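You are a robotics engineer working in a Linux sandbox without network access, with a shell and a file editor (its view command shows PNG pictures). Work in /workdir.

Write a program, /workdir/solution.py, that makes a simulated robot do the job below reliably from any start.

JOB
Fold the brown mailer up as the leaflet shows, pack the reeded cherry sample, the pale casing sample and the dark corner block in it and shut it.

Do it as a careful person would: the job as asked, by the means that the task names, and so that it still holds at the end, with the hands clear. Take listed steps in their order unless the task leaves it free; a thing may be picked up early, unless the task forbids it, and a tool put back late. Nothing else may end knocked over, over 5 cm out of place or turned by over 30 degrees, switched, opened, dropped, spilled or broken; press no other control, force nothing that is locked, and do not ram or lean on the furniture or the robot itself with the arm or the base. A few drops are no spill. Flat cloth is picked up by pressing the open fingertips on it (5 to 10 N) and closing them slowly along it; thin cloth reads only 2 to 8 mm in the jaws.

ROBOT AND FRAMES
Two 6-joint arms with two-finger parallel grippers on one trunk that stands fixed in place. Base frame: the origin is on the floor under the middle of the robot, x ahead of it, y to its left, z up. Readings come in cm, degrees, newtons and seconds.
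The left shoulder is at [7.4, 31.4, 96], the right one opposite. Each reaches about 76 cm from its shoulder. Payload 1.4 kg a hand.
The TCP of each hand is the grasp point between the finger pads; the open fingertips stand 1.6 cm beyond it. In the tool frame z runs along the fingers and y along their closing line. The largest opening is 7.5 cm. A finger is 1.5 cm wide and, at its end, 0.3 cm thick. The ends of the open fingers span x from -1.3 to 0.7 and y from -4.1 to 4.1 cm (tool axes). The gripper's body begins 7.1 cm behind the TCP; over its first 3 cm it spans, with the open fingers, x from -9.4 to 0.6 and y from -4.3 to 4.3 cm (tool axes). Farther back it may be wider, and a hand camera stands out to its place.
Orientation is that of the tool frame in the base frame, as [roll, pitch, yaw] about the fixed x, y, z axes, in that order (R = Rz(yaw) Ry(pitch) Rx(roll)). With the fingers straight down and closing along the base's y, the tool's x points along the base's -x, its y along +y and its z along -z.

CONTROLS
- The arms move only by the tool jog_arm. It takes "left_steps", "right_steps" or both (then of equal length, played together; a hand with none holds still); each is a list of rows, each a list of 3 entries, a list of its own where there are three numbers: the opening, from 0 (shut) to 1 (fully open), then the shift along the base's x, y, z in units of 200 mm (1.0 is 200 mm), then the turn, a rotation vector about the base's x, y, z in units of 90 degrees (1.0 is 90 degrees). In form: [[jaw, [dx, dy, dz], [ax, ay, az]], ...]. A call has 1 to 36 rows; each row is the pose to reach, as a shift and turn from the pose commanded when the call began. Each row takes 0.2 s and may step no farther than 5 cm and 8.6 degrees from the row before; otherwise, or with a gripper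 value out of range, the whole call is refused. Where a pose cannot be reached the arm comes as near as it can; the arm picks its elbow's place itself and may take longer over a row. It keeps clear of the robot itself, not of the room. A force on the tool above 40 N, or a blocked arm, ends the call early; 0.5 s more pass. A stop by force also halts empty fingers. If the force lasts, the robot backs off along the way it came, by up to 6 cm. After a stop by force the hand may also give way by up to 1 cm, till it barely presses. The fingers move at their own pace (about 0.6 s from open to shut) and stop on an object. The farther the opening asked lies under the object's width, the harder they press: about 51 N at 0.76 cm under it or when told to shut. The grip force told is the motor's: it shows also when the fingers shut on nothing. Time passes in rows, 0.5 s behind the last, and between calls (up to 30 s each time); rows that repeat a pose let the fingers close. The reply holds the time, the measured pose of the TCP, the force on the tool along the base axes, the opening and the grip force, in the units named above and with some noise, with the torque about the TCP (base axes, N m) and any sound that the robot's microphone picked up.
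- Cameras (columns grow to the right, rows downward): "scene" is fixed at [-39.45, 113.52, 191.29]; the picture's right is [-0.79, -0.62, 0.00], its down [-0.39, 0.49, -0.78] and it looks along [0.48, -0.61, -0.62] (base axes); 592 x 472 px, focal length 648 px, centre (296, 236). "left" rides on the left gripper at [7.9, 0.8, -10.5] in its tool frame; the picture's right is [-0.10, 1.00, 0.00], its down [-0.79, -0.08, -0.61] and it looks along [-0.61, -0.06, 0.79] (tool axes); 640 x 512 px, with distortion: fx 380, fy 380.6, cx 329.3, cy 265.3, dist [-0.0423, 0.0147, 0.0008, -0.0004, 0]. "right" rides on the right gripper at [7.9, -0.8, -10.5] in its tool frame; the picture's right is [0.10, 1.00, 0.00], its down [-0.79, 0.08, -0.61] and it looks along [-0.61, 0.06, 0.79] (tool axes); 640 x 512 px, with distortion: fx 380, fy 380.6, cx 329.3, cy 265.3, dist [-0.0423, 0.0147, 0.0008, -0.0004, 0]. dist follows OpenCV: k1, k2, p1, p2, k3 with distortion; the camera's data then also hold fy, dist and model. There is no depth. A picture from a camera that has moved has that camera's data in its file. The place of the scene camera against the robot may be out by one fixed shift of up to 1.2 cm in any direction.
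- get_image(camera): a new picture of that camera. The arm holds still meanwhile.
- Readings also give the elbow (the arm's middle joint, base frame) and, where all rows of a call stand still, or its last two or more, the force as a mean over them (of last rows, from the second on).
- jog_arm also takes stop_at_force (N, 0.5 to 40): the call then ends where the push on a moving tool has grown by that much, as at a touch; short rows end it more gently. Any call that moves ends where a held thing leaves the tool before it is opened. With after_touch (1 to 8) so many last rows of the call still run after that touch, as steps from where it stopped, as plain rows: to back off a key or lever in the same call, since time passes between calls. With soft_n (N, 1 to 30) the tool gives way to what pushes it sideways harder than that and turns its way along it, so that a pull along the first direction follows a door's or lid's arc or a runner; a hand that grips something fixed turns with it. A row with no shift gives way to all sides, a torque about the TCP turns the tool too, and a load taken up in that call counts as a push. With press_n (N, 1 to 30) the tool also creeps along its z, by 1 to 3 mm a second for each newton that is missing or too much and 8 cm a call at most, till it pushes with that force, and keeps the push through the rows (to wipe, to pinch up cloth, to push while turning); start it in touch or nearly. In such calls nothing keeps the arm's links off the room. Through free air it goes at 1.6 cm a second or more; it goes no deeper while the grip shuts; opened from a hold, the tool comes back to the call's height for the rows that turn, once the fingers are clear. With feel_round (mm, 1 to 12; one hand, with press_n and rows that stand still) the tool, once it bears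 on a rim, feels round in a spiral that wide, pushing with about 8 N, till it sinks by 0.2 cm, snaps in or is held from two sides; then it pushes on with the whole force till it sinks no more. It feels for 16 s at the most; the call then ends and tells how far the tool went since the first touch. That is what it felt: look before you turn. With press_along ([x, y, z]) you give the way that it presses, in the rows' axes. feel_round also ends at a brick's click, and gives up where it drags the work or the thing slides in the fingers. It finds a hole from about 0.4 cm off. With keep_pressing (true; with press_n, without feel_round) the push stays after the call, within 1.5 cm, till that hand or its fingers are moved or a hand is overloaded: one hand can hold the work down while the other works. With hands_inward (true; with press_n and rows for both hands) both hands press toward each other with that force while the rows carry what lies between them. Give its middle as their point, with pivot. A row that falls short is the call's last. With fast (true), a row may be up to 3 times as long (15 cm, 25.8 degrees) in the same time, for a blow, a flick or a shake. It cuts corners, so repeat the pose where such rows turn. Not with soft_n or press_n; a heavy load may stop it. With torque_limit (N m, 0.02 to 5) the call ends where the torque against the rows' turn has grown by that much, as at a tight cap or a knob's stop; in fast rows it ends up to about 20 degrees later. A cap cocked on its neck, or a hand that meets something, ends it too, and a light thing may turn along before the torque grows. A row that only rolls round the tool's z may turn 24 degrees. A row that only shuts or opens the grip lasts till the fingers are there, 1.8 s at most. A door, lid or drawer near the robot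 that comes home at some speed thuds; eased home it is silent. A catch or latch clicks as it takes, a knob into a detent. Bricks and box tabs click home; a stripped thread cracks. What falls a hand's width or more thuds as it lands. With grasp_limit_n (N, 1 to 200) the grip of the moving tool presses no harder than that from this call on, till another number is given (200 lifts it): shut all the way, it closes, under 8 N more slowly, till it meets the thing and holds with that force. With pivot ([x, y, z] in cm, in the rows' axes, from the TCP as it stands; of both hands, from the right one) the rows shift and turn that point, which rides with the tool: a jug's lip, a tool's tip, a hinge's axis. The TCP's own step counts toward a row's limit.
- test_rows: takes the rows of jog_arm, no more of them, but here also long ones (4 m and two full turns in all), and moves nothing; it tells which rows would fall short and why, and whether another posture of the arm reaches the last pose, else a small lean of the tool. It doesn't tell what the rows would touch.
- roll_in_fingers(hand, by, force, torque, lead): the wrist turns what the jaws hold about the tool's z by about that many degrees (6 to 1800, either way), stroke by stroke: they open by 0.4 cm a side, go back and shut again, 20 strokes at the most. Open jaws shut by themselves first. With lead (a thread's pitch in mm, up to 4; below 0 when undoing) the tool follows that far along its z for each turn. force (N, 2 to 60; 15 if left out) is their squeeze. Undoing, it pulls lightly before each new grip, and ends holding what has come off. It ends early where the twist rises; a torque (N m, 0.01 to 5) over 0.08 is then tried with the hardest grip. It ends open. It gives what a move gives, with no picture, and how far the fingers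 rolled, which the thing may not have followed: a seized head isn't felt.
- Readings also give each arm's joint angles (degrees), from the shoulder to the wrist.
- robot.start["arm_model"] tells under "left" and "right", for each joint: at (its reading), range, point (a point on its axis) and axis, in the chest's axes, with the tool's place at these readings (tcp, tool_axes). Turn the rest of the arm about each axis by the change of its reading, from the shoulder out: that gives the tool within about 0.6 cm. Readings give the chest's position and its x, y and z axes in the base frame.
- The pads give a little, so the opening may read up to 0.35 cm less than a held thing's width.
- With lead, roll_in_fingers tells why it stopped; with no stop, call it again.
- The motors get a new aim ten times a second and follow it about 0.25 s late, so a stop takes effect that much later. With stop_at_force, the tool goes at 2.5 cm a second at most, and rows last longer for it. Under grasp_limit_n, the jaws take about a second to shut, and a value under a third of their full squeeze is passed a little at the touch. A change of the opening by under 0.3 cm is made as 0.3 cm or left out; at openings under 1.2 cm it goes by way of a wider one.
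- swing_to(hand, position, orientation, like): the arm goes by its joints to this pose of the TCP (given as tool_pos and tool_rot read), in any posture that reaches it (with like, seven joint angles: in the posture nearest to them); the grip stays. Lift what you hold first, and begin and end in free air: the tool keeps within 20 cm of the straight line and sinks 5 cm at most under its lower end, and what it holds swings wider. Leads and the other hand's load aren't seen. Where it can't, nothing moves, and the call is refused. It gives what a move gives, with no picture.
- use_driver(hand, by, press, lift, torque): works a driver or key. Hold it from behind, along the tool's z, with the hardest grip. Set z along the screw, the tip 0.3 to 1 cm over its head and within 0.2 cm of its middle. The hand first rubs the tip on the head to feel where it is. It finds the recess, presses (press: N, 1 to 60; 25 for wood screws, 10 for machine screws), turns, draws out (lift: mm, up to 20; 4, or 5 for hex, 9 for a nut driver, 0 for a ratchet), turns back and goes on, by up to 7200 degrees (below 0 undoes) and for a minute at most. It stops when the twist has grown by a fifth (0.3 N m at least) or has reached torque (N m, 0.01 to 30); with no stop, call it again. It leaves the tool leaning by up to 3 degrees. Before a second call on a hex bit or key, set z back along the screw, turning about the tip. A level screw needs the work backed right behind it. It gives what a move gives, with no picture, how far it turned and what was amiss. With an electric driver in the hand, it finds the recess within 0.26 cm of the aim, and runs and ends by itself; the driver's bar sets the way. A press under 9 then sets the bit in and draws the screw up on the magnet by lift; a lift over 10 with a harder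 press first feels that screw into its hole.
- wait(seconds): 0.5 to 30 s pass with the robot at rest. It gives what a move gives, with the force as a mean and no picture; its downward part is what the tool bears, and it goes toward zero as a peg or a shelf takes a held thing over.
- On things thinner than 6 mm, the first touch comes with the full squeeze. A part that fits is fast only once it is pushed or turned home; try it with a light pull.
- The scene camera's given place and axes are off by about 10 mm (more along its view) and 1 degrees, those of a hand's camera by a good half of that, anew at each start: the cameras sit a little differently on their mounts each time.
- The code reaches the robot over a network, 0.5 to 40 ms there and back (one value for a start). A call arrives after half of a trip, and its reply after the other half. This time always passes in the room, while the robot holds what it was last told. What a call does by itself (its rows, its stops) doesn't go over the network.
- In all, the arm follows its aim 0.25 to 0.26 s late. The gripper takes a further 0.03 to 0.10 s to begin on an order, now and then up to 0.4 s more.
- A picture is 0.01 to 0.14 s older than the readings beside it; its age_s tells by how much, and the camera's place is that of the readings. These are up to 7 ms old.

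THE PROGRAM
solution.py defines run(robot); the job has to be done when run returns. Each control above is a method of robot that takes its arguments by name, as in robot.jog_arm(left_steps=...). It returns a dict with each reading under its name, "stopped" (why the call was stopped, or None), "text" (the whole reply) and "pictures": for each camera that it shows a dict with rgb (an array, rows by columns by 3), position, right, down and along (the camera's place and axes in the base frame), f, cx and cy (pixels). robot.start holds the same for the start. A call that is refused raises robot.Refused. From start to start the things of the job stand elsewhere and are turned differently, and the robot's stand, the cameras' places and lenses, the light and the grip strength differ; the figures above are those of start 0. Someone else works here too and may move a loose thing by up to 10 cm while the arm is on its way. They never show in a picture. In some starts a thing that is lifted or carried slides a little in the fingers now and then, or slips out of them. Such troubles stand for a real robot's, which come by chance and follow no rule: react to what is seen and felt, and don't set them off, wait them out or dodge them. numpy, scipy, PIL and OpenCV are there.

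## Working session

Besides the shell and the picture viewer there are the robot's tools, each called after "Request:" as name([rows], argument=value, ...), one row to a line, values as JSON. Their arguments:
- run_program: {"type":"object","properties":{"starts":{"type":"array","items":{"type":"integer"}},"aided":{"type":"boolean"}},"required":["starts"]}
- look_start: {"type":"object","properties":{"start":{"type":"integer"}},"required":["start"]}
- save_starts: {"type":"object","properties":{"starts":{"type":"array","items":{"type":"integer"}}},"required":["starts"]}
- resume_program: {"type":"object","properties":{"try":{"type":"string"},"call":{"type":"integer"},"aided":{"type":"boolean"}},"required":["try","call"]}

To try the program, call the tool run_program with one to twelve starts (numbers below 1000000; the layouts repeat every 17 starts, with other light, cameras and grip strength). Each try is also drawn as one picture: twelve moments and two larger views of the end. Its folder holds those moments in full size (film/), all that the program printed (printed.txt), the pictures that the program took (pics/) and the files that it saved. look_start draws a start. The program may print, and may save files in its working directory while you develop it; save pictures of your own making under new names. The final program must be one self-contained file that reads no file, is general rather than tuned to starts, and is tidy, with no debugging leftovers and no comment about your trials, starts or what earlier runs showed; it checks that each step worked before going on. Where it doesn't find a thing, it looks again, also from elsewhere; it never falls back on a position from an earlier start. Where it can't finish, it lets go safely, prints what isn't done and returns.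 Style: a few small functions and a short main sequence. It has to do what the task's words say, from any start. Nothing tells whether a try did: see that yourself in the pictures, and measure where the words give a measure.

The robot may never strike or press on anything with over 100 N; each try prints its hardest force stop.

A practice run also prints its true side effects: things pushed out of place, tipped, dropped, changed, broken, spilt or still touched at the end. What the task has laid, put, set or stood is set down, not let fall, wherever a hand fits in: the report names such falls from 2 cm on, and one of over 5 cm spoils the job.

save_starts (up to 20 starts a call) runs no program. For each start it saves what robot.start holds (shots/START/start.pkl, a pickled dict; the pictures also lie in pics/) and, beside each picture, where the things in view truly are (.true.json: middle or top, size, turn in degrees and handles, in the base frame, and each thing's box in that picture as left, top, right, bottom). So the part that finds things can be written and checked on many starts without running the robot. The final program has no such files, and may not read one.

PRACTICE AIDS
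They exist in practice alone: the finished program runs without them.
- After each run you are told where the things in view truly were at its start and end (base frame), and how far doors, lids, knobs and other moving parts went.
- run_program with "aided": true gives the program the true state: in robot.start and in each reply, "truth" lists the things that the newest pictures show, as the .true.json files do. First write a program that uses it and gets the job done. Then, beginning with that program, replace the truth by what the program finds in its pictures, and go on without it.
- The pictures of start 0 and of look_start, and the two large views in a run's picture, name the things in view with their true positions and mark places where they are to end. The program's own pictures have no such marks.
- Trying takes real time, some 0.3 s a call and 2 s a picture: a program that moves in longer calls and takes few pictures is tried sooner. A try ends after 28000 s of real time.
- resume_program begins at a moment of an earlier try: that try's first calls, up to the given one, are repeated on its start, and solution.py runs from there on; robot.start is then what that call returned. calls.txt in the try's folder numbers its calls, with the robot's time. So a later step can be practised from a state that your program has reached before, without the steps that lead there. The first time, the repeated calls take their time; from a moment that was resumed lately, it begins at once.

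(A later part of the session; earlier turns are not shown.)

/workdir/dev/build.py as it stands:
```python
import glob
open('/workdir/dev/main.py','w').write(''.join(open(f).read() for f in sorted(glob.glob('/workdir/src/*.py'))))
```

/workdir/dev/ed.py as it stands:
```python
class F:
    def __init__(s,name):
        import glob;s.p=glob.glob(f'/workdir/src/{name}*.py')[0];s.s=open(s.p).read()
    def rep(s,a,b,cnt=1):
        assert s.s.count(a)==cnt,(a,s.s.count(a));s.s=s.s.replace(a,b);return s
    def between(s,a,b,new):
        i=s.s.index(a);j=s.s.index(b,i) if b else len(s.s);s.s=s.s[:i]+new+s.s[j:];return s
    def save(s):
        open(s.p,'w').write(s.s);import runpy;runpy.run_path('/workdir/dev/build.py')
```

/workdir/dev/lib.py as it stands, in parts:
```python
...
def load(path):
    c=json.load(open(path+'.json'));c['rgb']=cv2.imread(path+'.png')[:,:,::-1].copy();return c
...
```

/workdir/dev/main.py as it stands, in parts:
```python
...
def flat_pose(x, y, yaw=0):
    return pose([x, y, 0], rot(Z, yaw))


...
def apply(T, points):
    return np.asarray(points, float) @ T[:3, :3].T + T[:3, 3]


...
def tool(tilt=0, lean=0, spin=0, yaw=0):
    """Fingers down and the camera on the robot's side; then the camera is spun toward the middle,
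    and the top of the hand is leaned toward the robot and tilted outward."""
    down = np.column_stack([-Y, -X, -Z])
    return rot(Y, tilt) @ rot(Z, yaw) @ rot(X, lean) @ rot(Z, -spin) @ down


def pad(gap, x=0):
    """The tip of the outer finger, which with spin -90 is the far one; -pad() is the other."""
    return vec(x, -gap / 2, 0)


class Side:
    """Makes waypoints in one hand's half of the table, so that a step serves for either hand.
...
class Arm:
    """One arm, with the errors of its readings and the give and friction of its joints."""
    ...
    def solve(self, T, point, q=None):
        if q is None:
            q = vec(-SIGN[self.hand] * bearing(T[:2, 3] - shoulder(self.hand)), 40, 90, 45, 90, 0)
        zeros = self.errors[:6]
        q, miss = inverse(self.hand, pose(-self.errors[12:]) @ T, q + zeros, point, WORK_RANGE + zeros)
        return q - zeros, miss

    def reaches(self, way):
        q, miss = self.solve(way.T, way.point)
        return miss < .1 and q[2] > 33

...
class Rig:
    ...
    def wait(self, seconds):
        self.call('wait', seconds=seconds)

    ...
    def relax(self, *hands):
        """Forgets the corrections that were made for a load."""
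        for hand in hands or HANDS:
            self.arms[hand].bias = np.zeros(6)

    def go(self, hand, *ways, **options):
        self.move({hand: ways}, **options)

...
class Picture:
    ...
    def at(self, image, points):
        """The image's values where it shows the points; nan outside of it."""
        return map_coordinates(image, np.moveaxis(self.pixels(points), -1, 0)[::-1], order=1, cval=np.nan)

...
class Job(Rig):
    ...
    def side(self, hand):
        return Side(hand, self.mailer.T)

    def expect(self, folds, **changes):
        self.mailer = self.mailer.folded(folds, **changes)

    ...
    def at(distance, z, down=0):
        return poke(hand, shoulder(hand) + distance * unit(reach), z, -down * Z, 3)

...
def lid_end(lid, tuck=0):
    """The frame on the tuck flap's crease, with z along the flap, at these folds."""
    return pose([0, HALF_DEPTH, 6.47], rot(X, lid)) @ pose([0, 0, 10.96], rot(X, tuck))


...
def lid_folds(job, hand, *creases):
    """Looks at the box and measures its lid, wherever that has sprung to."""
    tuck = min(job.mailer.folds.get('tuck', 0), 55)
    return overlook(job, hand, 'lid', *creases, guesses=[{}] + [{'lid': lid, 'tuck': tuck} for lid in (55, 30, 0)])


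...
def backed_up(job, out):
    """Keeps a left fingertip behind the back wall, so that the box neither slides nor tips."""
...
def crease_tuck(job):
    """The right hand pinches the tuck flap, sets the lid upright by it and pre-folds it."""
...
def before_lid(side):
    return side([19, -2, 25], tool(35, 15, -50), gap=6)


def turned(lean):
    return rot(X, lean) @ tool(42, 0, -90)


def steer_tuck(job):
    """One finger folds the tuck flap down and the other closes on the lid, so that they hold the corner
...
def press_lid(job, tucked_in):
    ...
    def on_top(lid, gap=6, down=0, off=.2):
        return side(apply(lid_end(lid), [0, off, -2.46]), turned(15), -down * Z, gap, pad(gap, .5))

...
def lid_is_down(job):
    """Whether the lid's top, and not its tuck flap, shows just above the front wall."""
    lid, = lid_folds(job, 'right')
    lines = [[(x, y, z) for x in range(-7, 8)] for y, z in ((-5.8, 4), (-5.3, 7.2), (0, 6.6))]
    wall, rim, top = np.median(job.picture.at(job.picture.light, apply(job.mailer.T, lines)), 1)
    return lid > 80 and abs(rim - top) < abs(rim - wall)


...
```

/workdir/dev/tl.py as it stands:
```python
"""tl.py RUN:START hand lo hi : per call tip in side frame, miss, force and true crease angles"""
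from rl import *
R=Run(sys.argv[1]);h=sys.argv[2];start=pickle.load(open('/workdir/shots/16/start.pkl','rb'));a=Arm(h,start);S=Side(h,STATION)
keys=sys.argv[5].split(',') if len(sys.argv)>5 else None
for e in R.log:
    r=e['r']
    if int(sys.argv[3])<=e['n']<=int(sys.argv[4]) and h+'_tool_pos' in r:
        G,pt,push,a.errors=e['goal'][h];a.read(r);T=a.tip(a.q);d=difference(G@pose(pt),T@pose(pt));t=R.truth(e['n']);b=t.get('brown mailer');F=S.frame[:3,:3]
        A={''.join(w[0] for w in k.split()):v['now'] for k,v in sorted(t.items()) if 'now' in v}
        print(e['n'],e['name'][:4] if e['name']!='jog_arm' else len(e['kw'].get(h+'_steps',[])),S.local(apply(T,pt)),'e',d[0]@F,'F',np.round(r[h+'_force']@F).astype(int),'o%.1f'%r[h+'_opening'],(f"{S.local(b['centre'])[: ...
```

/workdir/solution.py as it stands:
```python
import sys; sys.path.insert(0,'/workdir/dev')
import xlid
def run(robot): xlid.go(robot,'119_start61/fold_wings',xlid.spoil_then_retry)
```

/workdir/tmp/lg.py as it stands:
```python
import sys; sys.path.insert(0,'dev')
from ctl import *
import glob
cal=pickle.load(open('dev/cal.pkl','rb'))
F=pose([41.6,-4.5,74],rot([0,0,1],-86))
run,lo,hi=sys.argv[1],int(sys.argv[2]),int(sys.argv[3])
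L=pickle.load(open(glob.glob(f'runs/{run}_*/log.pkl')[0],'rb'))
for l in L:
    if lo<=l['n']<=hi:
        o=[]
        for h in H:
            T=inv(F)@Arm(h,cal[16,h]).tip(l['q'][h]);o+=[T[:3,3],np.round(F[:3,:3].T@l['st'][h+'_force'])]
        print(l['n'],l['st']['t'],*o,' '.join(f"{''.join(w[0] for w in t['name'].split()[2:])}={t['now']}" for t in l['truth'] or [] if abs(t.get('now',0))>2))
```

```bash
cd /workdir && python dev/tl.py 124:61 right 536 590 l,tf,bw | cut -c1-150 | awk '$2!="0"'; python dev/lg.py 124:61 530 606 | cut -c1-150
```

```text
540 1 [21.  -3.3 17.8] e [ 0.  -0.1 -0.2] F [-1 -4 -2] o0.0 [-1.9  0.6] -79 t0 bw=91 l=54 tf=49  
542 21 [ 8.8 -7.7 14.4] e [-0.   0.  -0.3] F [0 0 3] o5.2 [-1.9  0.6] -79 t0 bw=91 l=54 tf=49  
543 2 [ 8.8 -7.8 14.6] e [ 0.  -0.  -0.1] F [-1  2 -1] o5.2 [-1.9  0.6] -79 t0 bw=91 l=54 tf=49  
544 3 [ 3.  -4.8 11.8] e [ 0.  -0.1 -0.5] F [ 3 -3  3] o5.2 [-1.9  0.6] -79 t0 bw=91 l=54 tf=49  
545 2 [ 3.  -4.7 12.3] e [-0.   0.1  0.1] F [ 0  1 -3] o5.2 [-1.9  0.6] -79 t0 bw=91 l=54 tf=49  
546 6 [ 2.  -1.5 17.3] e [-0.2 -0.2 -0.2] F [ 0 -1 -3] o0.2 [-2.9  1.2] -75 t0 bw=90 l=36 tf=24  
547 9 [ 2.4 -2.5  9.9] e [ 1.5 -6.7 -9.1] F [ 4 -8  3] o0.2 [-3.7  3.3] -72 t1 bw=90 l=88 tf=-50  
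548 2 [ 2.1 -1.3 11.3] e [ 1.1 -5.4 -7.7] F [ 3 -6 -1] o0.2 [-4.1  4.4] -72 t1 bw=90 l=81 tf=-41  
549 2 [ 0.6  3.1 17.7] e [-0.3 -1.1 -1.3] F [ 2 -5  2] o0.2 [-4.5  4.8] -72 t0 bw=90 l=34 tf=20  
550 4 [-0.1  6.2 18.2] e [-0.6  0.3  0.3] F [ 1 -4  5] o0.2 [-4.1  4.1] -73 t2 bw=90 l=10 tf=70  
551 2 [ 0.1  5.8 18.2] e [-0.5 -0.   0.4] F [ 0 -1  0] o0.2 [-4.   4.1] -73 t0 bw=90 l=9 tf=70  
552 2 [ 0.2  5.7 18.1] e [-0.4 -0.2  0.3] F [-1 -1  2] o0.2 [-4.   4.1] -73 t0 bw=90 l=10 tf=69  
553 3 [-0.2  6.9 17.6] e [-0.5  0.   0.6] F [ 1 -5  7] o0.2 [-4.  4.] -73 t0 bw=90 l=3 tf=87  
554 2 [-0.1  6.8 17.7] e [-0.4 -0.1  0.7] F [-2 -4  4] o0.2 [-3.9  3.9] -73 t0 bw=90 l=2 tf=87  
555 2 [-0.1  6.8 17.5] e [-0.4 -0.1  0.6] F [-3 -2  5] o0.2 [-3.9  3.9] -73 t0 bw=90 l=2 tf=87  
556 wait [-0.   6.8 17.5] e [-0.3 -0.1  0.6] F [-2 -2  5] o0.2 [-3.8  3.9] -73 t0 bw=90 l=2 tf=87  
557 17 [ 6.5  1.4 21.2] e [-0.2  0.1  0.1] F [-2  3 -1] o3.0 [-3.5  2.7] -71 t0 bw=90 l=18 tf=47  
558 13 [17.1  2.6 24.8] e [-0.1  0.  -0.2] F [ 0 -5 -2] o6.0 [-3.4  2.7] -71 t0 bw=90 l=18 tf=47  
559 8 [21.6 -1.5 17.9] e [-0.2  0.  -0.1] F [-1  1  1] o0.0 [-3.4  2.7] -71 t0 bw=90 l=18 tf=47  
561 2 [20.5  3.1 17.9] e [-0.1 -0.1 -0.1] F [ 0 -7 -2] o0.0 [-3.4  2.6] -71 t0 bw=90 l=18 tf=47  
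563 21 [ 6.1  0.8 20.5] e [-0.1  0.1 -0.1] F [1 1 3] o5.2 [-3.4  2.6] -71 t0 bw=90 l=18 tf=47  
564 3 [ 0.1  3.  17.7] e [ 0.1 -0.2 -0.5] F [ 3 -4  2] o5.2 [-3.4  2.6] -71 t0 bw=90 l=18 tf=47  
565 2 [-0.   3.2 18.2] e [-0.1  0.1  0. ] F [ 0 -1 -3] o5.2 [-3.4  2.6] -70 t0 bw=90 l=18 tf=47  
566 6 [-0.1  3.4 18.6] e [-0.1 -0.   0.1] F [ 1 -1  0] o0.2 [-3.4  2.5] -70 t0 bw=90 l=18 tf=43  
567 5 [-1.1  6.6 18.9] e [-0.   0.1 -0.1] F [ 2 -5  5] o0.2 [-3.4  2.5] -71 t1 bw=90 l=2 tf=58  
568 4 [-1.7  8.1 17.9] e [-0.  -0.   0.1] F [ 3 -2  8] o0.2 [-3.4  2.5] -70 t3 bw=90 l=-6 tf=88  
569 3 [-2.2  9.  17.2] e [-0.2 -0.1  0.2] F [ 3 -5  6] o0.2 [-3.4  2.4] -69 t3 bw=90 l=-12 tf=105  
570 wait [-2.2  9.  17.1] e [-0.2 -0.1  0.2] F [ 2 -3  6] o0.2 [-3.4  2.4] -69 t3 bw=90 l=-12 tf=105  
571 16 [ 4.6  4.4 21.3] e [-0.3  0.1  0.1] F [-3  5 -2] o3.0 [-3.5  2.5] -70 t0 bw=90 l=2 tf=62  
572 13 [15.1  6.5 24.9] e [-0.2 -0.1 -0.1] F [-1 -5 -2] o6.1 [-3.5  2.5] -70 t0 bw=90 l=2 tf=62  
573 8 [20.1  3.  17.8] e [-0.1 -0.  -0.2] F [1 2 2] o0.0 [-3.5  2.5] -70 t0 bw=90 l=2 tf=62  
581 14 [ 6.3  7.  23.9] e [-0.   0.  -0.1] F [ 1 -1  0] o6.0 [-3.2  2. ] -68 t0 bw=90 l=3 tf=62  
582 6 [-3.8  2.7 20.4] e [-0.   0.1 -0.1] F [-4  8  2] o6.6 [-3.2  2. ] -68 t0 bw=90 l=3 tf=62  
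583 14 [-2.7  0.1 14.5] e [ 0.3 -0.8 -0. ] F [ 4 -8  2] o6.6 [-3.2  2. ] -68 t0 bw=90 l=28 tf=102  
584 2 [-2.8  0.3 14.5] e [ 0.3 -0.6 -0. ] F [ 2 -4  3] o6.6 [-3.3  2. ] -68 t0 bw=90 l=28 tf=104  
585 2 [-2.8  0.4 14.4] e [ 0.2 -0.5 -0.1] F [-1  4  4] o6.6 [-3.3  2.2] -67 t0 bw=90 l=29 tf=105  
586 2 [-2.8  0.5 14.4] e [ 0.2 -0.4 -0.1] F [ 2 -4  2] o6.6 [-3.3  2.2] -67 t0 bw=90 l=29 tf=105  
587 2 [-3.   0.9 14.4] e [ 0.  -0.  -0.1] F [ 2 -4  4] o6.6 [-3.3  2.2] -67 t0 bw=90 l=27 tf=110  
588 5 [-3.8  2.2 15.1] e [-0.5  0.6  0.2] F [-2  4  4] o3.7 [-3.4  2.3] -67 t0 bw=90 l=19 tf=119  
589 5 [-2.9  0.1 13.2] e [-0.2  0.1 -0.2] F [-1  4  4] o3.7 [-3.4  2.4] -67 t0 bw=90 l=35 tf=116  
590 5 [-2.3 -1.2 11.4] e [-0.1  0.  -0.2] F [-1  2  2] o3.7 [-3.4  2.4] -67 t0 bw=90 l=48 tf=113  
532 r 46/87/20/17 43.7,1.5 -80.5 | 44.0,2.0,74.1 -80 t0 l=54/54 | tf=49
534 l 81/81/82/15 43.2,2.3 -80.9 | 44.0,2.0,74.1 -80 t0 l=54/54 | tf=49
541 r 76/75/69/17 43.2,1.7 -76.9 | 43.6,1.9,74.1 -79 t0 l=52/54 t=55/49 | 
560 r 26/26/48/68 45.7,3. -71.5 | 45.7,3.4,74.1 -71 t0 l=18/18 t=48/47 | 
562 r 60/28/60/59/59/28/60/60 45.2,3.3 -70.9 | 45.6,3.4,74.1 -71 t0 l=17/18 t=48/47 | 
574 r 47/29/55/56/48/29/56/56 45.6,3.1 -69.9 | 45.5,3.5,74.1 -70 t0 l=1/2 t=63/62 | 
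574 done crease_tuck True [0.0, 0.0]
577 l 51/15/29/59/55/48/29/61 44.7,3.4 -66.9 | 45.4,3.5,74.1 -70 t0 l=6/- | tf=62
606 r 72/63/37/38 44.8,2.9 -63.2 | 45.0,3.3,74.1 -63 t0 l=85/92 | 
606 done shut_lid True [0.0, 0.0]
606 STEP lid real 557
```

```bash
cd /workdir && python - <<'EOF'
import sys; sys.path.insert(0,'dev')
from ed import F
f=F('e')
f.rep("""    for stages in np.linspace(pinched, (-1, 60), 5)[1:], [(-6, 75), (-12, 90)], [(-15, 100), (-18, 107)]:
        job.go('right', *[at(*folds, down=2 + start[0] / 8) for folds in stages], step=1, turn=5, within=.3, tries=2)
""","""    firm = 2 + start[0] / 10  # keeps the box from tipping while a bent lid is straightened
    for stages, down in ((np.linspace(pinched, (-1, 60), 5)[1:], 2), ([(-6, 75), (-12, 90)], firm),
                         ([(-15, 100), (-18, 107)], firm)):
        job.go('right', *[at(*folds, down=down) for folds in stages], step=1, turn=5, within=.3, tries=2)
""")
f.save()
EOF
```

```text
(no output)
```

Request:
resume_program(try="119_start61", call=475, aided=true)

```text
start 61: the program ran to its end; ended at 1063 s after 88 calls; force stops 0; side effects: none; picture: runs/125_start61/film.png
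truly, at the start (base frame, cm): brown mailer middle [50.1, -8.3, 74.1], turned 170.0 degrees; reeded cherry sample middle [43.5, 29.8, 74.9], turned -92.0 degrees; brown mailer inside top [50.0, -8.7, 74.3], turned 170.0 degrees; pale casing sample middle [56.3, 30.6, 74.9], turned 62.0 degrees; dark corner block middle [63.2, -39.9, 74.9], turned -116.0 degrees; brown mailer right front ear middle [39.7, 2.2, 74.1], turned to -0.0 degrees (shut 90.0, open 0.0); brown mailer right back ear middle [36.8, -14.9, 74.1], turned to 0.0 degrees (shut 90.0, open 0.0); brown mailer right inner wall middle [30.5, -5.1, 74.1], turned to -0.0 degrees (shut 90.0, open 0.0); brown mailer right wall top middle [33.8, -5.6, 74.1], turned to -0.0 degrees (shut 90.0, open 0.0); brown mailer right lid wing middle [36.3, -23.8, 74.1], turned to 0.0 degrees (shut 90.0, open 0.0); brown mailer right outer wall middle [37.3, -6.2, 74.1], turned to -0.0 degrees (shut 90.0, open 0.0); brown mailer front wall middle [51.6, 0.3, 74.1], turned to 0.0 degrees (shut 90.0, open 0.0); brown mailer back wall middle [48.6, -17.0, 74.1], turned to -0.0 degrees (shut 90.0, open 0.0); brown mailer lid middle [47.2, -25.6, 74.1], turned to -0.0 degrees (shut 90.0, open 0.0); brown mailer tuck flap middle [45.9, -33.7, 74.1], turned to -0.0 degrees (shut 90.0, open 0.0); brown mailer left front ear middle [63.4, -1.8, 74.1], turned to -0.0 degrees (shut 90.0, open 0.0)
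truly, at the end (base frame, cm): brown mailer middle [42.4, -3.2, 74.1], turned -57.0 degrees; reeded cherry sample middle [41.2, 1.5, 75.2], turned -57.0 degrees; brown mailer inside top [42.7, -3.0, 74.3], turned -57.0 degrees; pale casing sample middle [46.7, -7.1, 75.2], turned 123.0 degrees; dark corner block middle [45.0, -1.7, 75.2], turned -57.0 degrees; brown mailer left lid wing middle [38.0, 4.3, 83.3], turned to 90.3 degrees (shut 90.0, open 0.0); brown mailer left wall top middle [37.2, 4.8, 80.5], turned to 88.8 degrees (shut 90.0, open 0.0); brown mailer left outer wall middle [37.0, 5.1, 77.3], turned to 89.6 degrees (shut 90.0, open 0.0); brown mailer left inner wall middle [37.4, 4.5, 77.4], turned to 90.6 degrees (shut 90.0, open 0.0); brown mailer lid middle [44.3, -2.0, 84.8], turned to 38.6 degrees (shut 90.0, open 0.0); brown mailer back wall middle [47.1, -0.2, 77.3], turned to 89.8 degrees (shut 90.0, open 0.0); brown mailer tuck flap middle [39.1, -5.3, 89.8], turned to 36.2 degrees (shut 90.0, open 0.0); brown mailer front wall middle [37.6, -6.3, 77.3], turned to 90.7 degrees (shut 90.0, open 0.0); brown mailer right lid wing middle [47.4, -10.3, 83.3], turned to 90.5 degrees (shut 90.0, open 0.0); brown mailer right front ear middle [44.9, -12.9, 77.1], turned to 89.5 degrees (shut 90.0, open 0.0); brown mailer right wall top middle [47.5, -11.2, 80.4], turned to 90.8 degrees (shut 90.0, open 0.0)
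truly, parts that move: brown mailer right front ear turns from 90 (shut) to 0 (open) degrees: -0 at the start, -0 to 89.5 on the way, 89.5 at the end; brown mailer right back ear turns from 90 (shut) to 0 (open) degrees: 0 at the start, 0 to 89.5 on the way, 89.5 at the end; brown mailer right inner wall turns from 90 (shut) to 0 (open) degrees: -0 at the start, -0 to 88.8 on the way, 88.7 at the end; brown mailer right wall top turns from 90 (shut) to 0 (open) degrees: -0 at the start, -0 to 90.8 on the way, 90.8 at the end; brown mailer right lid wing turns from 90 (shut) to 0 (open) degrees: 0 at the start, 0 to 90.7 on the way, 90.5 at the end; brown mailer right outer wall turns from 90 (shut) to 0 (open) degrees: -0 at the start, -0 to 89.6 on the way, 89.6 at the end; brown mailer front wall turns from 90 (shut) to 0 (open) degrees: 0 at the start, 0 to 91.2 on the way, 90.7 at the end; brown mailer back wall turns from 90 (shut) to 0 (open) degrees: -0 at the start, -0 to 91.2 on the way, 89.8 at the end
FAIL 563 Trouble('the tuck flap does not stay folded')
real 302 sim 1063
6/84 6/84 7/88 7/95 14/95 26/97 39/98 57/95 57/95 55/94 69/93 82/57 87/40 87/39 87/37 54/49 54/49 54/49 54/49 54/49 54/49 54/49 54/49 54/49 54/49 54/49 54/49 54/49 54/49 54/49 54/49 54/49 34/26 40/71 42/70 42/70 83/73 83/73 69/78 68/78 24/32 39/36 39/36 39/36 39/36 39/36 39/36 39/36 39/36 39/36
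```

```bash
cd /workdir && python dev/tl.py 125:61 right 544 600 l,tf | cut -c1-150 | awk '$2!="0"'; python dev/lg.py 125:61 530 700 | cut -c1-150
```

```text
544 4 [ 0.7  5.  16.9] e [-0.  -0.4 -1. ] F [ 1 -1  8] o0.3 [-2.2  0.6] -69 t33 l=40 tf=71  
545 2 [ 0.8  5.1 16.9] e [ 0.1 -0.3 -0.9] F [ 1 -1  5] o0.3 [-2.2  0.6] -69 t34 l=42 tf=70  
546 2 [ 0.6  5.1 17. ] e [-0.1 -0.3 -0.9] F [ 1 -2  5] o0.3 [-2.2  0.6] -69 t34 l=42 tf=70  
547 3 [ 0.8  5.9 13.3] e [ 0.3 -0.6 -3.7] F [ 0 -3  6] o0.3 [-2.1  1.8] -64 t75 l=83 tf=73  
548 2 [ 0.8  5.9 13.5] e [ 0.3 -0.6 -3.5] F [ 0 -1  0] o0.3 [-2.1  1.8] -63 t75 l=83 tf=73  
549 2 [ 0.7  6.1 14.6] e [ 0.2 -0.4 -2.4] F [-1  0 -2] o0.3 [-1.6  0.9] -63 t64 l=69 tf=78  
550 wait [ 0.7  6.1 14.6] e [ 0.2 -0.4 -2.4] F [-1 -1 -1] o0.3 [-1.6  0.8] -63 t64 l=68 tf=78  
551 17 [ 6.7  0.7 20.5] e [-0.1 -0.2 -0.6] F [-2  3 -2] o3.0 [ 2.3 -0.5] -60 t3 l=24 tf=32  
552 13 [17.3  2.  24.7] e [-0.  -0.1 -0.3] F [-1 -5 -2] o6.1 [ 3.2 -0.6] -57 t0 l=39 tf=36  
553 8 [21.7 -2.  17.7] e [-0.2 -0.  -0.3] F [1 2 2] o0.0 [ 3.2 -0.6] -57 t0 l=39 tf=36  
555 3 [26.4  5.2 17.8] e [-0.1  0.  -0.1] F [-2 -9 -2] o0.0 [ 3.2 -0.6] -57 t0 l=39  
558 14 [ 37.9 -15.   23. ] e [-0.1  0.   0. ] F [2 2 1] o0.0 [ 3.2 -0.6] -57 t0 l=39 tf=36  
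559 8 [26.5  5.2 17.8] e [ 0.  -0.1 -0.1] F [-1 -9 -2] o0.0 [ 3.2 -0.6] -57 t0 l=39 tf=36  
562 14 [ 37.9 -14.9  22.9] e [-0.1  0.1 -0.1] F [-1  1  0] o0.0 [ 3.2 -0.6] -57 t0 l=39 tf=36  
535 r 79/80/64/18 42.8,1.6 -77.1 | 43.3,1.9,74.1 -79 t0 l=52/54 t=57/49 | 
554 r 54/55/29/25/38/21/83/59 42.3,-3.7 -58.1 | 42.4,-3.2,74.1 -57 t0 l=39/39 t=25/36 | 
556 r 65/64/65/25/65/60/65/25 42.3,-3.8 -57.7 | 42.4,-3.2,74.1 -57 t0 l=39/39 t=21/- | 
556   trouble in move the right hand does not reach [ 55. -19.  25.]
558 let_go right
560 r 65/63/65/23 42.1,-3.3 -57.5 | 42.4,-3.2,74.1 -57 t0 l=38/39 t=22/36 | 
560   trouble in move the right hand does not reach [ 55. -19.  25.]
562 let_go right
562   trouble in crease_tuck the tuck flap does not stay folded
563   trouble in shut_lid the tuck flap does not stay folded
563 Traceback (most recent call last):
  drv.py", line 65, in drive
  xlid.py", line 49, in spoil_then_retry
  drv.py", line 42, in g
  main.py", line 707, in repeated
  main.py", line 1617, in shut_lid
  drv.py", line 42, in g
  main.py", line 713, in repeated
main.Trouble: the tuck flap does not stay folded
```

```bash
cd /workdir && python - <<'EOF'
import sys; sys.path.insert(0,'dev')
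from ed import F
f=F('e')
f.rep("""    firm = 2 + start[0] / 10  # keeps the box from tipping while a bent lid is straightened
    for stages, down in ((np.linspace(pinched, (-1, 60), 5)[1:], 2), ([(-6, 75), (-12, 90)], firm),
                         ([(-15, 100), (-18, 107)], firm)):
        job.go('right', *[at(*folds, down=down) for folds in stages], step=1, turn=5, within=.3, tries=2)
""","""    for stages in np.linspace(pinched, (-1, 60), 5)[1:], [(-6, 75), (-12, 90)], [(-15, 100), (-18, 107)]:
        job.go('right', *[at(*folds, down=2) for folds in stages], step=1, turn=5, within=.3, tries=2)
""")
f.between("@contextlib.contextmanager\ndef backed_up","    job.go('left', *path, within=.3)",'''def behind_box(side, out):
    return [side([20, 8, 14], tool(45, 8)), side([13, 8.2, 8], tool(50, 4)),
            *[side([out, y, 5], tool(50, -3)) for y in (7.85, 6.45)]]


def onto_corner(side):
    return [side([20, -6, 14], tool(45, 10)),
            *[side([8.4, -5.4, z], tool(58, 10), -down * Z) for z, down in ((8.3, 0), (6.4, 8))]]


@contextlib.contextmanager
def steadied(job, approach, *arguments):
    """Keeps the left fingertips against the box, so that it neither slides nor tips."""
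    lid_folds(job, 'left')
    *path, touch = approach(job.side('left'), *arguments)
''')
f.rep("""    if not (tucked_in := job.mailer.folds['lid'] > 66):
        with backed_up(job, 7):
            crease_tuck(job)
    with backed_up(job, 3.5):
        press_lid(job, tucked_in)
""","""    lid = job.mailer.folds['lid']
    if not (tucked_in := lid > 66):
        with steadied(job, behind_box, 7) if lid < 20 else steadied(job, onto_corner):
            crease_tuck(job)
    with steadied(job, behind_box, 3.5):
        press_lid(job, tucked_in)
""")
f.save()
EOF
python - <<'EOF'
import sys; sys.path.insert(0,'/workdir/dev')
from rl import *
start=pickle.load(open('/workdir/shots/16/start.pkl','rb'));a=Arm('left',start)
for yaw in (-95,-90,-80,-70,-62):
    s=Side('left',flat_pose(43.5,1.5,yaw));print(yaw,[(a.reaches(w),a.solve(w.T,w.point)[0].round()) for w in onto_corner(s)[1:]])
EOF
```

```text
-95 [(np.True_, array([  6.,  33., 119.,   7.,  34.,  18.])), (np.True_, array([  6.,  36., 120.,   3.,  34.,  18.]))]
-90 [(np.True_, array([  7.,  29., 128.,  -5.,  36.,  27.])), (np.True_, array([  7.,  33., 128.,  -9.,  36.,  27.]))]
-80 [(np.True_, array([ 10.,  24., 141., -27.,  44.,  44.])), (np.True_, array([ 10.,  29., 142., -32.,  44.,  44.]))]
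-70 [(np.True_, array([ 16.,  21., 152., -44.,  55.,  58.])), (np.True_, array([ 16.,  27., 152., -49.,  55.,  58.]))]
-62 [(np.True_, array([ 22.,  21., 158., -53.,  66.,  68.])), (np.True_, array([ 22.,  27., 157., -60.,  66.,  68.]))]
```

Request:
resume_program(try="119_start61", call=475, aided=true)

```text
start 61: the program ran to its end; ended at 1147 s after 128 calls; force stops 0; side effects: none; picture: runs/126_start61/film.png
truly, at the start (base frame, cm): brown mailer middle [50.1, -8.3, 74.1], turned 170.0 degrees; reeded cherry sample middle [43.5, 29.8, 74.9], turned -92.0 degrees; brown mailer inside top [50.0, -8.7, 74.3], turned 170.0 degrees; pale casing sample middle [56.3, 30.6, 74.9], turned 62.0 degrees; dark corner block middle [63.2, -39.9, 74.9], turned -116.0 degrees; brown mailer right front ear middle [39.7, 2.2, 74.1], turned to -0.0 degrees (shut 90.0, open 0.0); brown mailer right back ear middle [36.8, -14.9, 74.1], turned to 0.0 degrees (shut 90.0, open 0.0); brown mailer right inner wall middle [30.5, -5.1, 74.1], turned to -0.0 degrees (shut 90.0, open 0.0); brown mailer right wall top middle [33.8, -5.6, 74.1], turned to -0.0 degrees (shut 90.0, open 0.0); brown mailer right lid wing middle [36.3, -23.8, 74.1], turned to 0.0 degrees (shut 90.0, open 0.0); brown mailer right outer wall middle [37.3, -6.2, 74.1], turned to -0.0 degrees (shut 90.0, open 0.0); brown mailer front wall middle [51.6, 0.3, 74.1], turned to 0.0 degrees (shut 90.0, open 0.0); brown mailer back wall middle [48.6, -17.0, 74.1], turned to -0.0 degrees (shut 90.0, open 0.0); brown mailer lid middle [47.2, -25.6, 74.1], turned to -0.0 degrees (shut 90.0, open 0.0); brown mailer tuck flap middle [45.9, -33.7, 74.1], turned to -0.0 degrees (shut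 90.0, open 0.0); brown mailer left front ear middle [63.4, -1.8, 74.1], turned to -0.0 degrees (shut 90.0, open 0.0)
truly, at the end (base frame, cm): brown mailer middle [45.0, 2.7, 74.1], turned -74.0 degrees; reeded cherry sample middle [44.0, 8.0, 75.2], turned -75.0 degrees; brown mailer inside top [45.4, 2.9, 74.3], turned -74.0 degrees; pale casing sample middle [46.4, -2.3, 75.2], turned 108.0 degrees; dark corner block middle [45.2, 2.9, 75.2], turned -75.0 degrees; brown mailer left wall top middle [42.3, 11.9, 80.5], turned to 89.0 degrees (shut 90.0, open 0.0); brown mailer left outer wall middle [42.3, 12.2, 77.3], turned to 89.6 degrees (shut 90.0, open 0.0); brown mailer left lid wing middle [42.7, 11.1, 77.9], turned to 90.3 degrees (shut 90.0, open 0.0); brown mailer left inner wall middle [42.5, 11.5, 77.4], turned to 90.4 degrees (shut 90.0, open 0.0); brown mailer right wall top middle [47.7, -6.4, 80.4], turned to 91.1 degrees (shut 90.0, open 0.0); brown mailer right outer wall middle [47.8, -6.7, 77.3], turned to 89.6 degrees (shut 90.0, open 0.0); brown mailer right lid wing middle [47.6, -5.6, 77.9], turned to 90.4 degrees (shut 90.0, open 0.0); brown mailer right inner wall middle [47.6, -6.0, 77.3], turned to 88.3 degrees (shut 90.0, open 0.0); brown mailer lid middle [45.1, 2.8, 80.2], turned to 91.5 degrees (shut 90.0, open 0.0); brown mailer back wall middle [50.4, 4.3, 77.3], turned to 90.9 degrees (shut 90.0, open 0.0); brown mailer right back ear middle [50.7, -5.5, 77.1], turned to 89.5 degrees (shut 90.0, open 0.0)
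truly, parts that move: brown mailer right front ear turns from 90 (shut) to 0 (open) degrees: -0 at the start, -0 to -0 on the way, -0 at the end; brown mailer right back ear turns from 90 (shut) to 0 (open) degrees: 0 at the start, 0 to 89.5 on the way, 89.5 at the end; brown mailer right inner wall turns from 90 (shut) to 0 (open) degrees: -0 at the start, -0 to 88.8 on the way, 88.3 at the end; brown mailer right wall top turns from 90 (shut) to 0 (open) degrees: -0 at the start, -0 to 91.1 on the way, 91.1 at the end; brown mailer right lid wing turns from 90 (shut) to 0 (open) degrees: 0 at the start, 0 to 90.7 on the way, 90.4 at the end; brown mailer right outer wall turns from 90 (shut) to 0 (open) degrees: -0 at the start, -0 to 89.6 on the way, 89.6 at the end; brown mailer front wall turns from 90 (shut) to 0 (open) degrees: 0 at the start, 0 to 91.2 on the way, 89.4 at the end; brown mailer back wall turns from 90 (shut) to 0 (open) degrees: -0 at the start, -0 to 91.2 on the way, 90.9 at the end
lid 603; real 471 sim 1147
6/86 6/88 4/94 13/94 13/94 23/96 25/97 39/98 57/93 57/93 56/92 70/92 70/92 70/92 81/58 87/41 87/38 87/38 87/36 54/50 54/50 54/50 54/50 54/50 54/50 54/50 54/50 54/50 54/50 54/50 54/50 54/50 54/50 54/50 54/50 54/50 35/26 -3/85 -3/85 -9/100 -9/100 -9/100 -9/100 -3/63 -3/64 -3/63 -12/92 -18/108 -18/108 -4/64 -4/64 -4/64 -4/64 -4/64 -4/64 -4/64 -3/64 -3/64 -3/64 -3/64 -3/64 -3/64 19/104 16/104 14/103 16/112 13/109 5/102 18/110 33/111 45/110 58/109 76/103 76/102 80/98 92/88 92/88 92/88 92/88 92/88 92/88
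```

```bash
cd /workdir && python dev/tl.py 126:61 right 534 600 l,tf | cut -c1-150 | awk '$2!="0"' | head -24; python dev/lg.py 126:61 530 700 | cut -c1-150 | head -20
```

```text
539 1 [21.  -3.5 17.7] e [ 0.   0.  -0.3] F [ 0 -6 -2] o0.0 [-2.   0.8] -80 t0 l=54 tf=50  
541 21 [ 8.6 -7.7 14.4] e [ 0.   0.1 -0.2] F [1 1 5] o5.2 [-2.   0.8] -80 t0 l=54 tf=50  
542 3 [ 2.9 -4.6 11.9] e [ 0.1  0.  -0.3] F [ 2 -1  2] o5.2 [-2.   0.8] -80 t0 l=54 tf=50  
543 2 [ 2.7 -4.6 12.1] e [-0.1 -0.  -0.1] F [ 1 -1 -2] o5.2 [-2.   0.8] -80 t0 l=54 tf=50  
544 6 [ 2.2 -1.  17.5] e [ 0.1 -0.  -0.2] F [-2  1 -4] o0.3 [-2.3  1.5] -78 t0 l=35 tf=26  
545 8 [ 1.1  4.4 19.1] e [-0.   0.   0.1] F [ 2 -4  4] o0.3 [-2.4  1.6] -77 t0 l=8 tf=55  
546 4 [ 0.8  6.  18.1] e [-0.   0.   0.3] F [ 0 -2  6] o0.3 [-2.4  1.6] -77 t0 l=-3 tf=85  
547 2 [ 0.8  6.1 18.1] e [0.  0.1 0.3] F [ 0 -1  5] o0.3 [-2.4  1.6] -77 t0 l=-3 tf=85  
548 3 [ 0.5  7.1 17.5] e [-0.   0.   0.5] F [ 2 -3  5] o0.3 [-2.4  1.7] -77 t0 l=-9 tf=100  
549 2 [ 0.5  7.1 17.4] e [-0.1  0.   0.5] F [ 1 -3  5] o0.3 [-2.4  1.7] -77 t0 l=-9 tf=100  
550 2 [ 0.5  7.1 17.5] e [-0.   0.   0.5] F [0 0 1] o0.3 [-2.4  1.7] -77 t0 l=-9 tf=100  
551 wait [ 0.5  7.  17.5] e [-0.  -0.   0.5] F [0 1 1] o0.3 [-2.4  1.7] -77 t0 l=-9 tf=100  
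552 15 [ 6.5  1.3 21.2] e [-0.2  0.   0.1] F [-3  4 -2] o3.0 [-2.4  1.7] -77 t0 l=6 tf=59  
553 13 [17.3  2.1 24.7] e [-0.1 -0.1 -0.3] F [-1 -4 -2] o6.1 [-2.4  1.7] -77 t0 l=6 tf=59  
554 8 [21.7 -2.1 17.8] e [-0.  -0.  -0.2] F [-1  2  2] o0.0 [-2.4  1.7] -77 t0 l=6 tf=59  
556 1 [21.6 -0.5 17.7] e [-0.  -0.2 -0.3] F [ 0 -5  0] o0.0 [-2.4  1.7] -77 t0 l=6 tf=59  
558 18 [ 6.   3.4 23.7] e [-0.   0.   0.1] F [0 6 1] o5.2 [-2.4  1.7] -77 t0 l=6 tf=59  
559 3 [ 0.6  5.1 19.4] e [ 0.  -0.2 -0.3] F [ 2 -4  0] o5.2 [-2.4  1.7] -77 t0 l=6 tf=59  
560 2 [ 0.5  5.5 19.6] e [ 0.   0.2 -0.1] F [ 2 -3  0] o5.2 [-2.4  1.7] -77 t0 l=6 tf=59  
561 2 [ 0.5  5.4 19.8] e [-0.1  0.2  0. ] F [-2  4  1] o5.2 [-2.4  1.7] -77 t0 l=6 tf=59  
562 6 [ 0.5  5.8 20.4] e [-0.   0.5  0.6] F [-1  3  0] o0.2 [-2.4  1.9] -77 t1 l=1 tf=40  
563 8 [ 0.4  5.9 19.2] e [-0.   0.2  0.3] F [1 1 4] o0.2 [-2.4  1.9] -77 t0 l=-3 tf=63  
564 2 [ 0.4  5.9 19.2] e [-0.   0.2  0.2] F [ 1 -1  2] o0.2 [-2.4  1.9] -77 t0 l=-3 tf=64  
565 2 [ 0.4  5.8 19.3] e [-0.   0.2  0.3] F [0 2 1] o0.2 [-2.4  1.9] -77 t0 l=-3 tf=63  
531 l 81/80/82/14 42.8,2.3 -80.9 | 43.8,2.0,74.1 -80 t0 l=54/54 | tf=50
540 r 84/81/78/16 43.4,1.7 -78.7 | 43.8,2.0,74.1 -80 t0 l=52/54 t=58/50 | 
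555 r 47/23/56/59/47/23/57/60 44.8,1.9 -77.8 | 44.7,2.4,74.1 -77 t0 l=5/6 t=37/59 | 
557 r 57/45/58/58/59/44/60/58 44.7,2.3 -77.1 | 44.7,2.4,74.1 -77 t0 l=5/6 t=34/59 | 
572 r 56/21/56/56/52/46/56/56 45.2,2. -77.7 | 44.9,2.4,74.1 -76 t0 l=-5/-4 t=66/64 | 
572 done crease_tuck True [0.0, 0.0]
575 l 64/46/35/50/65/45/33/57 44.3,2.1 -75.9 | 44.8,2.4,74.1 -76 t0 l=-5/- | tf=64
603 r 70/56/31/35 44.8,2.3 -74.2 | 45.0,2.7,74.1 -74 t0 l=85/92 | 
603 done shut_lid True [0.0, 0.0]
603 STEP lid real 471
```

```bash
cd /workdir && python - <<'EOF'
import sys; sys.path.insert(0,'dev')
from ed import F
f=F('e')
f.rep("""def steer_tuck(job):
    \"\"\"One finger folds the tuck flap down and the other closes on the lid, so that they hold the corner
    between them; then the hand turns with the lid and swings the flap in behind the front wall.\"\"\"
    side, start = job.side('right'), max(round(job.mailer.folds['lid']), 0)
    yielded = 2 * start + 3  # the lid gives way under the first finger, the more so if it has been bent before
""","""def steer_tuck(job, give):
    \"\"\"One finger folds the tuck flap down, under which the lid gives way by some degrees. The other closes
    on the lid; then the hand turns with the corner and swings the flap in behind the front wall.\"\"\"
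    side, start = job.side('right'), max(round(job.mailer.folds['lid']), 0)
    yielded = start + give
""")
f.between("def press_lid(job, tucked_in):","def lid_is_down",'''def on_top(side, lid, gap=6, down=0, off=.2):
    """The far fingertip on the lid's top."""
    return side(apply(lid_end(lid), [0, off, -2.46]), turned(15), -down * Z, gap, pad(gap, .5))


def press_lid(job, side):
    job.expect({'lid': 90, 'tuck': 90})
    job.go('right', on_top(side, 74, 4.5, 3), on_top(side, 76, down=3), step=.4, turn=3)
    job.go('right', on_top(side, 82, down=6), on_top(side, 90, down=10), step=.4, within=.3, tries=2)
    job.wait(8)
    job.relax('right')
    job.go('right', on_top(side, 88, down=3), on_top(side, 80), on_top(side, 80, off=6))


''')
f.between("    lid = job.mailer.folds['lid']\n    if not (tucked_in","    return lid_is_down(job)",'''    bent, tucked_in = (job.mailer.folds['lid'] > angle for angle in (20, 66))
    if not tucked_in:
        with steadied(job, onto_corner) if bent else steadied(job, behind_box, 7):
            crease_tuck(job)
    with steadied(job, behind_box, 3.5):
        side = job.side('right')
        if tucked_in:
            job.go('right', before_lid(side), on_top(side, 72, 4.5, off=5))
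        else:
            steer_tuck(job, 14 if bent else 3)
        press_lid(job, side)
''')
f.save()
EOF
sed -n '/^def behind_box/,/^def close_box/p' src/e_pack.py; python -m pyflakes dev/main.py 2>&1 | head; awk 'length>120' dev/main.py; grep -n "backed_up\|press_lid\|steer_tuck" dev/dry2.py; SX=44.5 timeout 200 python dev/dry2.py 2>&1 | uniq | tail -8
```

```text
def behind_box(side, out):
    return [side([20, 8, 14], tool(45, 8)), side([13, 8.2, 8], tool(50, 4)),
            *[side([out, y, 5], tool(50, -3)) for y in (7.85, 6.45)]]


def onto_corner(side):
    return [side([20, -6, 14], tool(45, 10)),
            *[side([8.4, -5.4, z], tool(58, 10), -down * Z) for z, down in ((8.3, 0), (6.4, 8))]]


@contextlib.contextmanager
def steadied(job, approach, *arguments):
    """Keeps the left fingertips against the box, so that it neither slides nor tips."""
    lid_folds(job, 'left')
    *path, touch = approach(job.side('left'), *arguments)
    job.go('left', *path, within=.3)
    job.hold('left', touch, step=.5, within=.15)
    try:
        yield
    finally:
        job.holder = None
        job.go('left', *path[::-1])


@retried('the tuck flap does not stay folded')
def crease_tuck(job):
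    """The right hand pinches the tuck flap, sets the lid upright by it and pre-folds it."""
    def at(lid, tuck, back=0, gap=0, down=0):
        R = rot(X, min(lid + tuck, 60 if lid > 0 else 90))
        return side(apply(lid_end(lid, tuck), [3.5, 0, 3]) + back * R @ spoke(45), R @ SLANT_IN, -down * Z, gap)

    start = vec(*lid_folds(job, 'right', 'tuck'))
    side, pinched = job.side('right'), start * 60 / max(start.sum(), 60)
    job.go('right', beside_lid(side), at(*start, 7, 5.2), within=.3)
    job.go('right', at(*start, 0, 5.2), within=.2)
    gaps = 3.75, 2.25, 1.1, 0, 0, 0
    job.go('right', *[at(*folds, 0, gap) for folds, gap in zip(np.linspace(start, pinched, len(gaps)), gaps)])
    if not pinches_card(job, 'right'):
        return let_go(job, 'right')
    for stages in np.linspace(pinched, (-1, 60), 5)[1:], [(-6, 75), (-12, 90)], [(-15, 100), (-18, 107)]:
        job.go('right', *[at(*folds, down=2) for folds in stages], step=1, turn=5, within=.3, tries=2)
    job.wait(SET_TIME)
    job.expect({'tuck': 58} if pinches_card(job, 'right') else {})
    job.relax('right')
    job.go('right', at(-15, 100), at(-10, 85), at(-5, 70), *[at(-3, 65, 0, 3)] * 3, at(-3, 65, 7, 3), step=1.5, turn=5)
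    job.go('right', before_lid(side))
    lid, tuck = lid_folds(job, 'right', 'tuck')
    return lid < 12 and tuck > 45


def before_lid(side):
    return side([19, -2, 25], tool(35, 15, -50), gap=6)


def turned(lean):
    return rot(X, lean) @ tool(42, 0, -90)


def steer_tuck(job, give):
    """One finger folds the tuck flap down, under which the lid gives way by some degrees. The other closes
    on the lid; then the hand turns with the corner and swings the flap in behind the front wall."""
    side, start = job.side('right'), max(round(job.mailer.folds['lid']), 0)
    yielded = start + give

    def at(lid, tuck, radius=3.6, gap=None, off=.2, force=0):
        place = apply(lid_end(lid, tuck), [0, off, radius])
        lean = min(lid - 12 + (115 - tuck) / 3, 46)
        gap = gap or (.2 - apply(inv(lid_end(lid)), place)[1]) / cos(lid - lean)
        return side(place, turned(lean), lid_end(lid)[:3, :3] @ [0, -force, (57 - tuck) / 22], gap, -pad(gap, -.5))

    job.go('right', before_lid(side), side([11, 1, 24], tool(35, 10, -90), gap=6))
    job.go('right', at(start, 57, 4.6, 6.75, 3), at(start, 57, 4.6, 6.75, 1.2), within=.3)
    job.go('right', *[at(np.interp(tuck, [60, 115], [start, yielded]), tuck, 4.6, 6.75)
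                      for tuck in (60, 75, 90, 103, 112)], step=.6, within=.25)
    job.go('right', at(yielded, 115, gap=6), *[at(yielded, 115)] * 3, step=.6)
    for lid in [*range(yielded + 13, 68, 13), 72]:
        job.go('right', at(lid, 115, force=.5 + lid / 50), step=.5, turn=3, within=.4, tries=2)
    job.relax('right')


def on_top(side, lid, gap=6, down=0, off=.2):
    """The far fingertip on the lid's top."""
    return side(apply(lid_end(lid), [0, off, -2.46]), turned(15), -down * Z, gap, pad(gap, .5))


def press_lid(job, side):
    job.expect({'lid': 90, 'tuck': 90})
    job.go('right', on_top(side, 74, 4.5, 3), on_top(side, 76, down=3), step=.4, turn=3)
    job.go('right', on_top(side, 82, down=6), on_top(side, 90, down=10), step=.4, within=.3, tries=2)
    job.wait(8)
    job.relax('right')
    job.go('right', on_top(side, 88, down=3), on_top(side, 80), on_top(side, 80, off=6))


def lid_is_down(job):
    """Whether the lid's top, and not its tuck flap, shows just above the front wall."""
    lid, = lid_folds(job, 'right')
    lines = [[(x, y, z) for x in range(-7, 8)] for y, z in ((-5.8, 4), (-5.3, 7.2), (0, 6.6))]
    wall, rim, top = np.median(job.picture.at(job.picture.light, apply(job.mailer.T, lines)), 1)
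    return lid > 80 and abs(rim - top) < abs(rim - wall)


@retried('the lid does not stay shut')
def shut_lid(job):
    """Brings the tuck flap in and presses the lid down; with its flaps inside it stays there."""
    bent, tucked_in = (job.mailer.folds['lid'] > angle for angle in (20, 66))
    if not tucked_in:
        with steadied(job, onto_corner) if bent else steadied(job, behind_box, 7):
            crease_tuck(job)
    with steadied(job, behind_box, 3.5):
        side = job.side('right')
        if tucked_in:
            job.go('right', before_lid(side), on_top(side, 72, 4.5, off=5))
        else:
            steer_tuck(job, 14 if bent else 3)
        press_lid(job, side)
    return lid_is_down(job)


def close_box(job):
python3.13: No module named pyflakes
              ~~~^^^^^^^^^^^^^^^^^^^^^^^^^^^^^^^^^^^^^^^^^^^^^^^^
  File "/workdir/dev/main.py", line 1091, in <genexpr>
    pinched = any(lift_edge(job, skew) for skew in (7, 7, 12, 7)) and pinch_base(job)
                  ~~~~~~~~~^^^^^^^^^^^
  File "/workdir/dev/main.py", line 1058, in lift_edge
    if 17.6 * sin(folds['back']) + 6.3 * sin(folds['front']) < 2:
                                             ~~~~~^^^^^^^^^
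KeyError: 'front'
```

```bash
cd /workdir && cat dev/dry2.py | head -50
```

```text
"""reach check of the new code against a mock that follows commands; vision is bypassed"""
import sys,os,pickle;sys.path.insert(0,'/workdir/dev');os.chdir('/workdir/tmp')
import main as M
from main import *
np.set_printoptions(precision=1,suppress=True,linewidth=250)
class Mock:
    class Refused(Exception): pass
    def __init__(s):
        s.start=pickle.load(open('/workdir/shots/16/start.pkl','rb'));A={h:Arm(h,s.start) for h in HANDS};s.T={h:A[h].reading for h in HANDS};s.q={h:A[h].q for h in HANDS};s.t=0;s.n=0
    def rep(s):
        r=dict(text='',stopped=None,heard='click, click');s.n+=1
        for h in HANDS:
            r[h+'_tool_pos']=s.T[h][:3,3]+74*Z;r[h+'_tool_rot']=Rotation.from_matrix(s.T[h][:3,:3]).as_euler('xyz',True);r[h+'_joint angles']=np.insert(s.q[h],2,0);r[h+'_opening']=.2
        return r
    def jog_arm(s,**k):
        for h in HANDS:
            c=s.T[h]
            for j,d,w in k.get(h+'_steps',[]):
                s.T[h]=pose(c[:3,3]+vec(*d)*20,Rotation.from_rotvec(vec(*w)*90,degrees=True).as_matrix()@c[:3,:3]);s.q[h]=inverse(h,s.T[h]@TIP,s.q[h],ORIGIN,JOINT_RANGE)[0]
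        s.t+=.2*len(k.get('left_steps') or k['right_steps'])+.5;return s.rep()
    def wait(s,seconds): s.t+=seconds;return s.rep()
plan=Arm.plan
def planned(a,ways,*r):
    q=a.goal
    for w in ways:
        q,m=a.solve(w.T,w.point,q)
        if m>.15 or q[2]<33: print('  near',[f.name for f in __import__('traceback').extract_stack()[-6:-2] if f.name not in('go','move','<dictcomp>')],a.hand,round(m,2),w.T[:3,3],q.round())
    return plan(a,ways,*r)
Arm.plan=planned
def see(s,h,*c,guesses=({},)):
    s.expect({**{n:s.mailer.folds.get(n,0) for n in c},**guesses[0]});s.picture=P();s.expect({'back':83 if s.mailer.folds.get('back',0)>70 else 0});return [s.mailer.folds.get(n,0) for n in c]
Job.see=see
class P:
    hue=0
    def fit(s,m,*a): return m,m.folds['back']
    def scan(s,m,c): return m.folds[c]
    light=0
    def at(s,*a): return 1 if np.ndim(a[1])<3 else np.array([[0],[1],[1]])
Job.look=lambda s,c:P();Job.note_samples=lambda s,p:s.samples;M.grips=lambda *a:True
r=Mock();job=Job(r);M.STATION[0,3]=float(os.environ.get('SX',43));job.mailer=Mailer(FLAT_PLACE);job.samples=dict(zip(KINDS,[Sample(vec(57,29),0),Sample(vec(61,20),-10),Sample(vec(46,-46),-10)]))
job.move({h:[aloft(h)] for h in HANDS})
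print([[job.arms[h].reaches(w) for w in close_views(h,apply(FLAT_PLACE,BLANK_MIDDLE))+outlooks(h)] for h in HANDS])
for f in sys.argv[1:] or 'fold_back_wall fold_front_wall fold_right_side fold_left_side pack_samples fold_wings close_box'.split():
    getattr(M,f)(job);print(f,r.n,round(r.t))
```

```bash
cd /workdir && sed -i "s/def fit(s,m,\*a): return m,m.folds\['back'\]/def fit(s,m,*a): return m.folded({'front':0}),m.folds['back']/" dev/dry2.py && SX=44.5 timeout 300 python dev/dry2.py 2>&1 | uniq | tail -14 | cut -c1-200; cp dev/main.py solution.py; cp dev/main.py dev/fallback_127.py
```

```text
[[np.True_, np.True_, np.True_, np.True_, np.True_, np.True_, np.True_, np.True_, np.True_], [np.True_, np.True_, np.True_, np.True_, np.True_, np.True_, np.True_, np.True_, np.True_]]
fold_back_wall 49 119
  near ['<module>', 'fold_front_wall'] left 0.4 [35.  -5.2 12.7] [ 61.  59.  43.  84. 129.  55.]
fold_front_wall 59 139
fold_right_side 218 388
fold_left_side 376 637
pack_samples 517 837
fold_wings 589 946
  near ['shut_lid', 'repeated', 'crease_tuck'] right 0.21 [50.5 -3.5 16.9] [ 30.  39. 138. -84.  75. -90.]
close_box 668 1074
```

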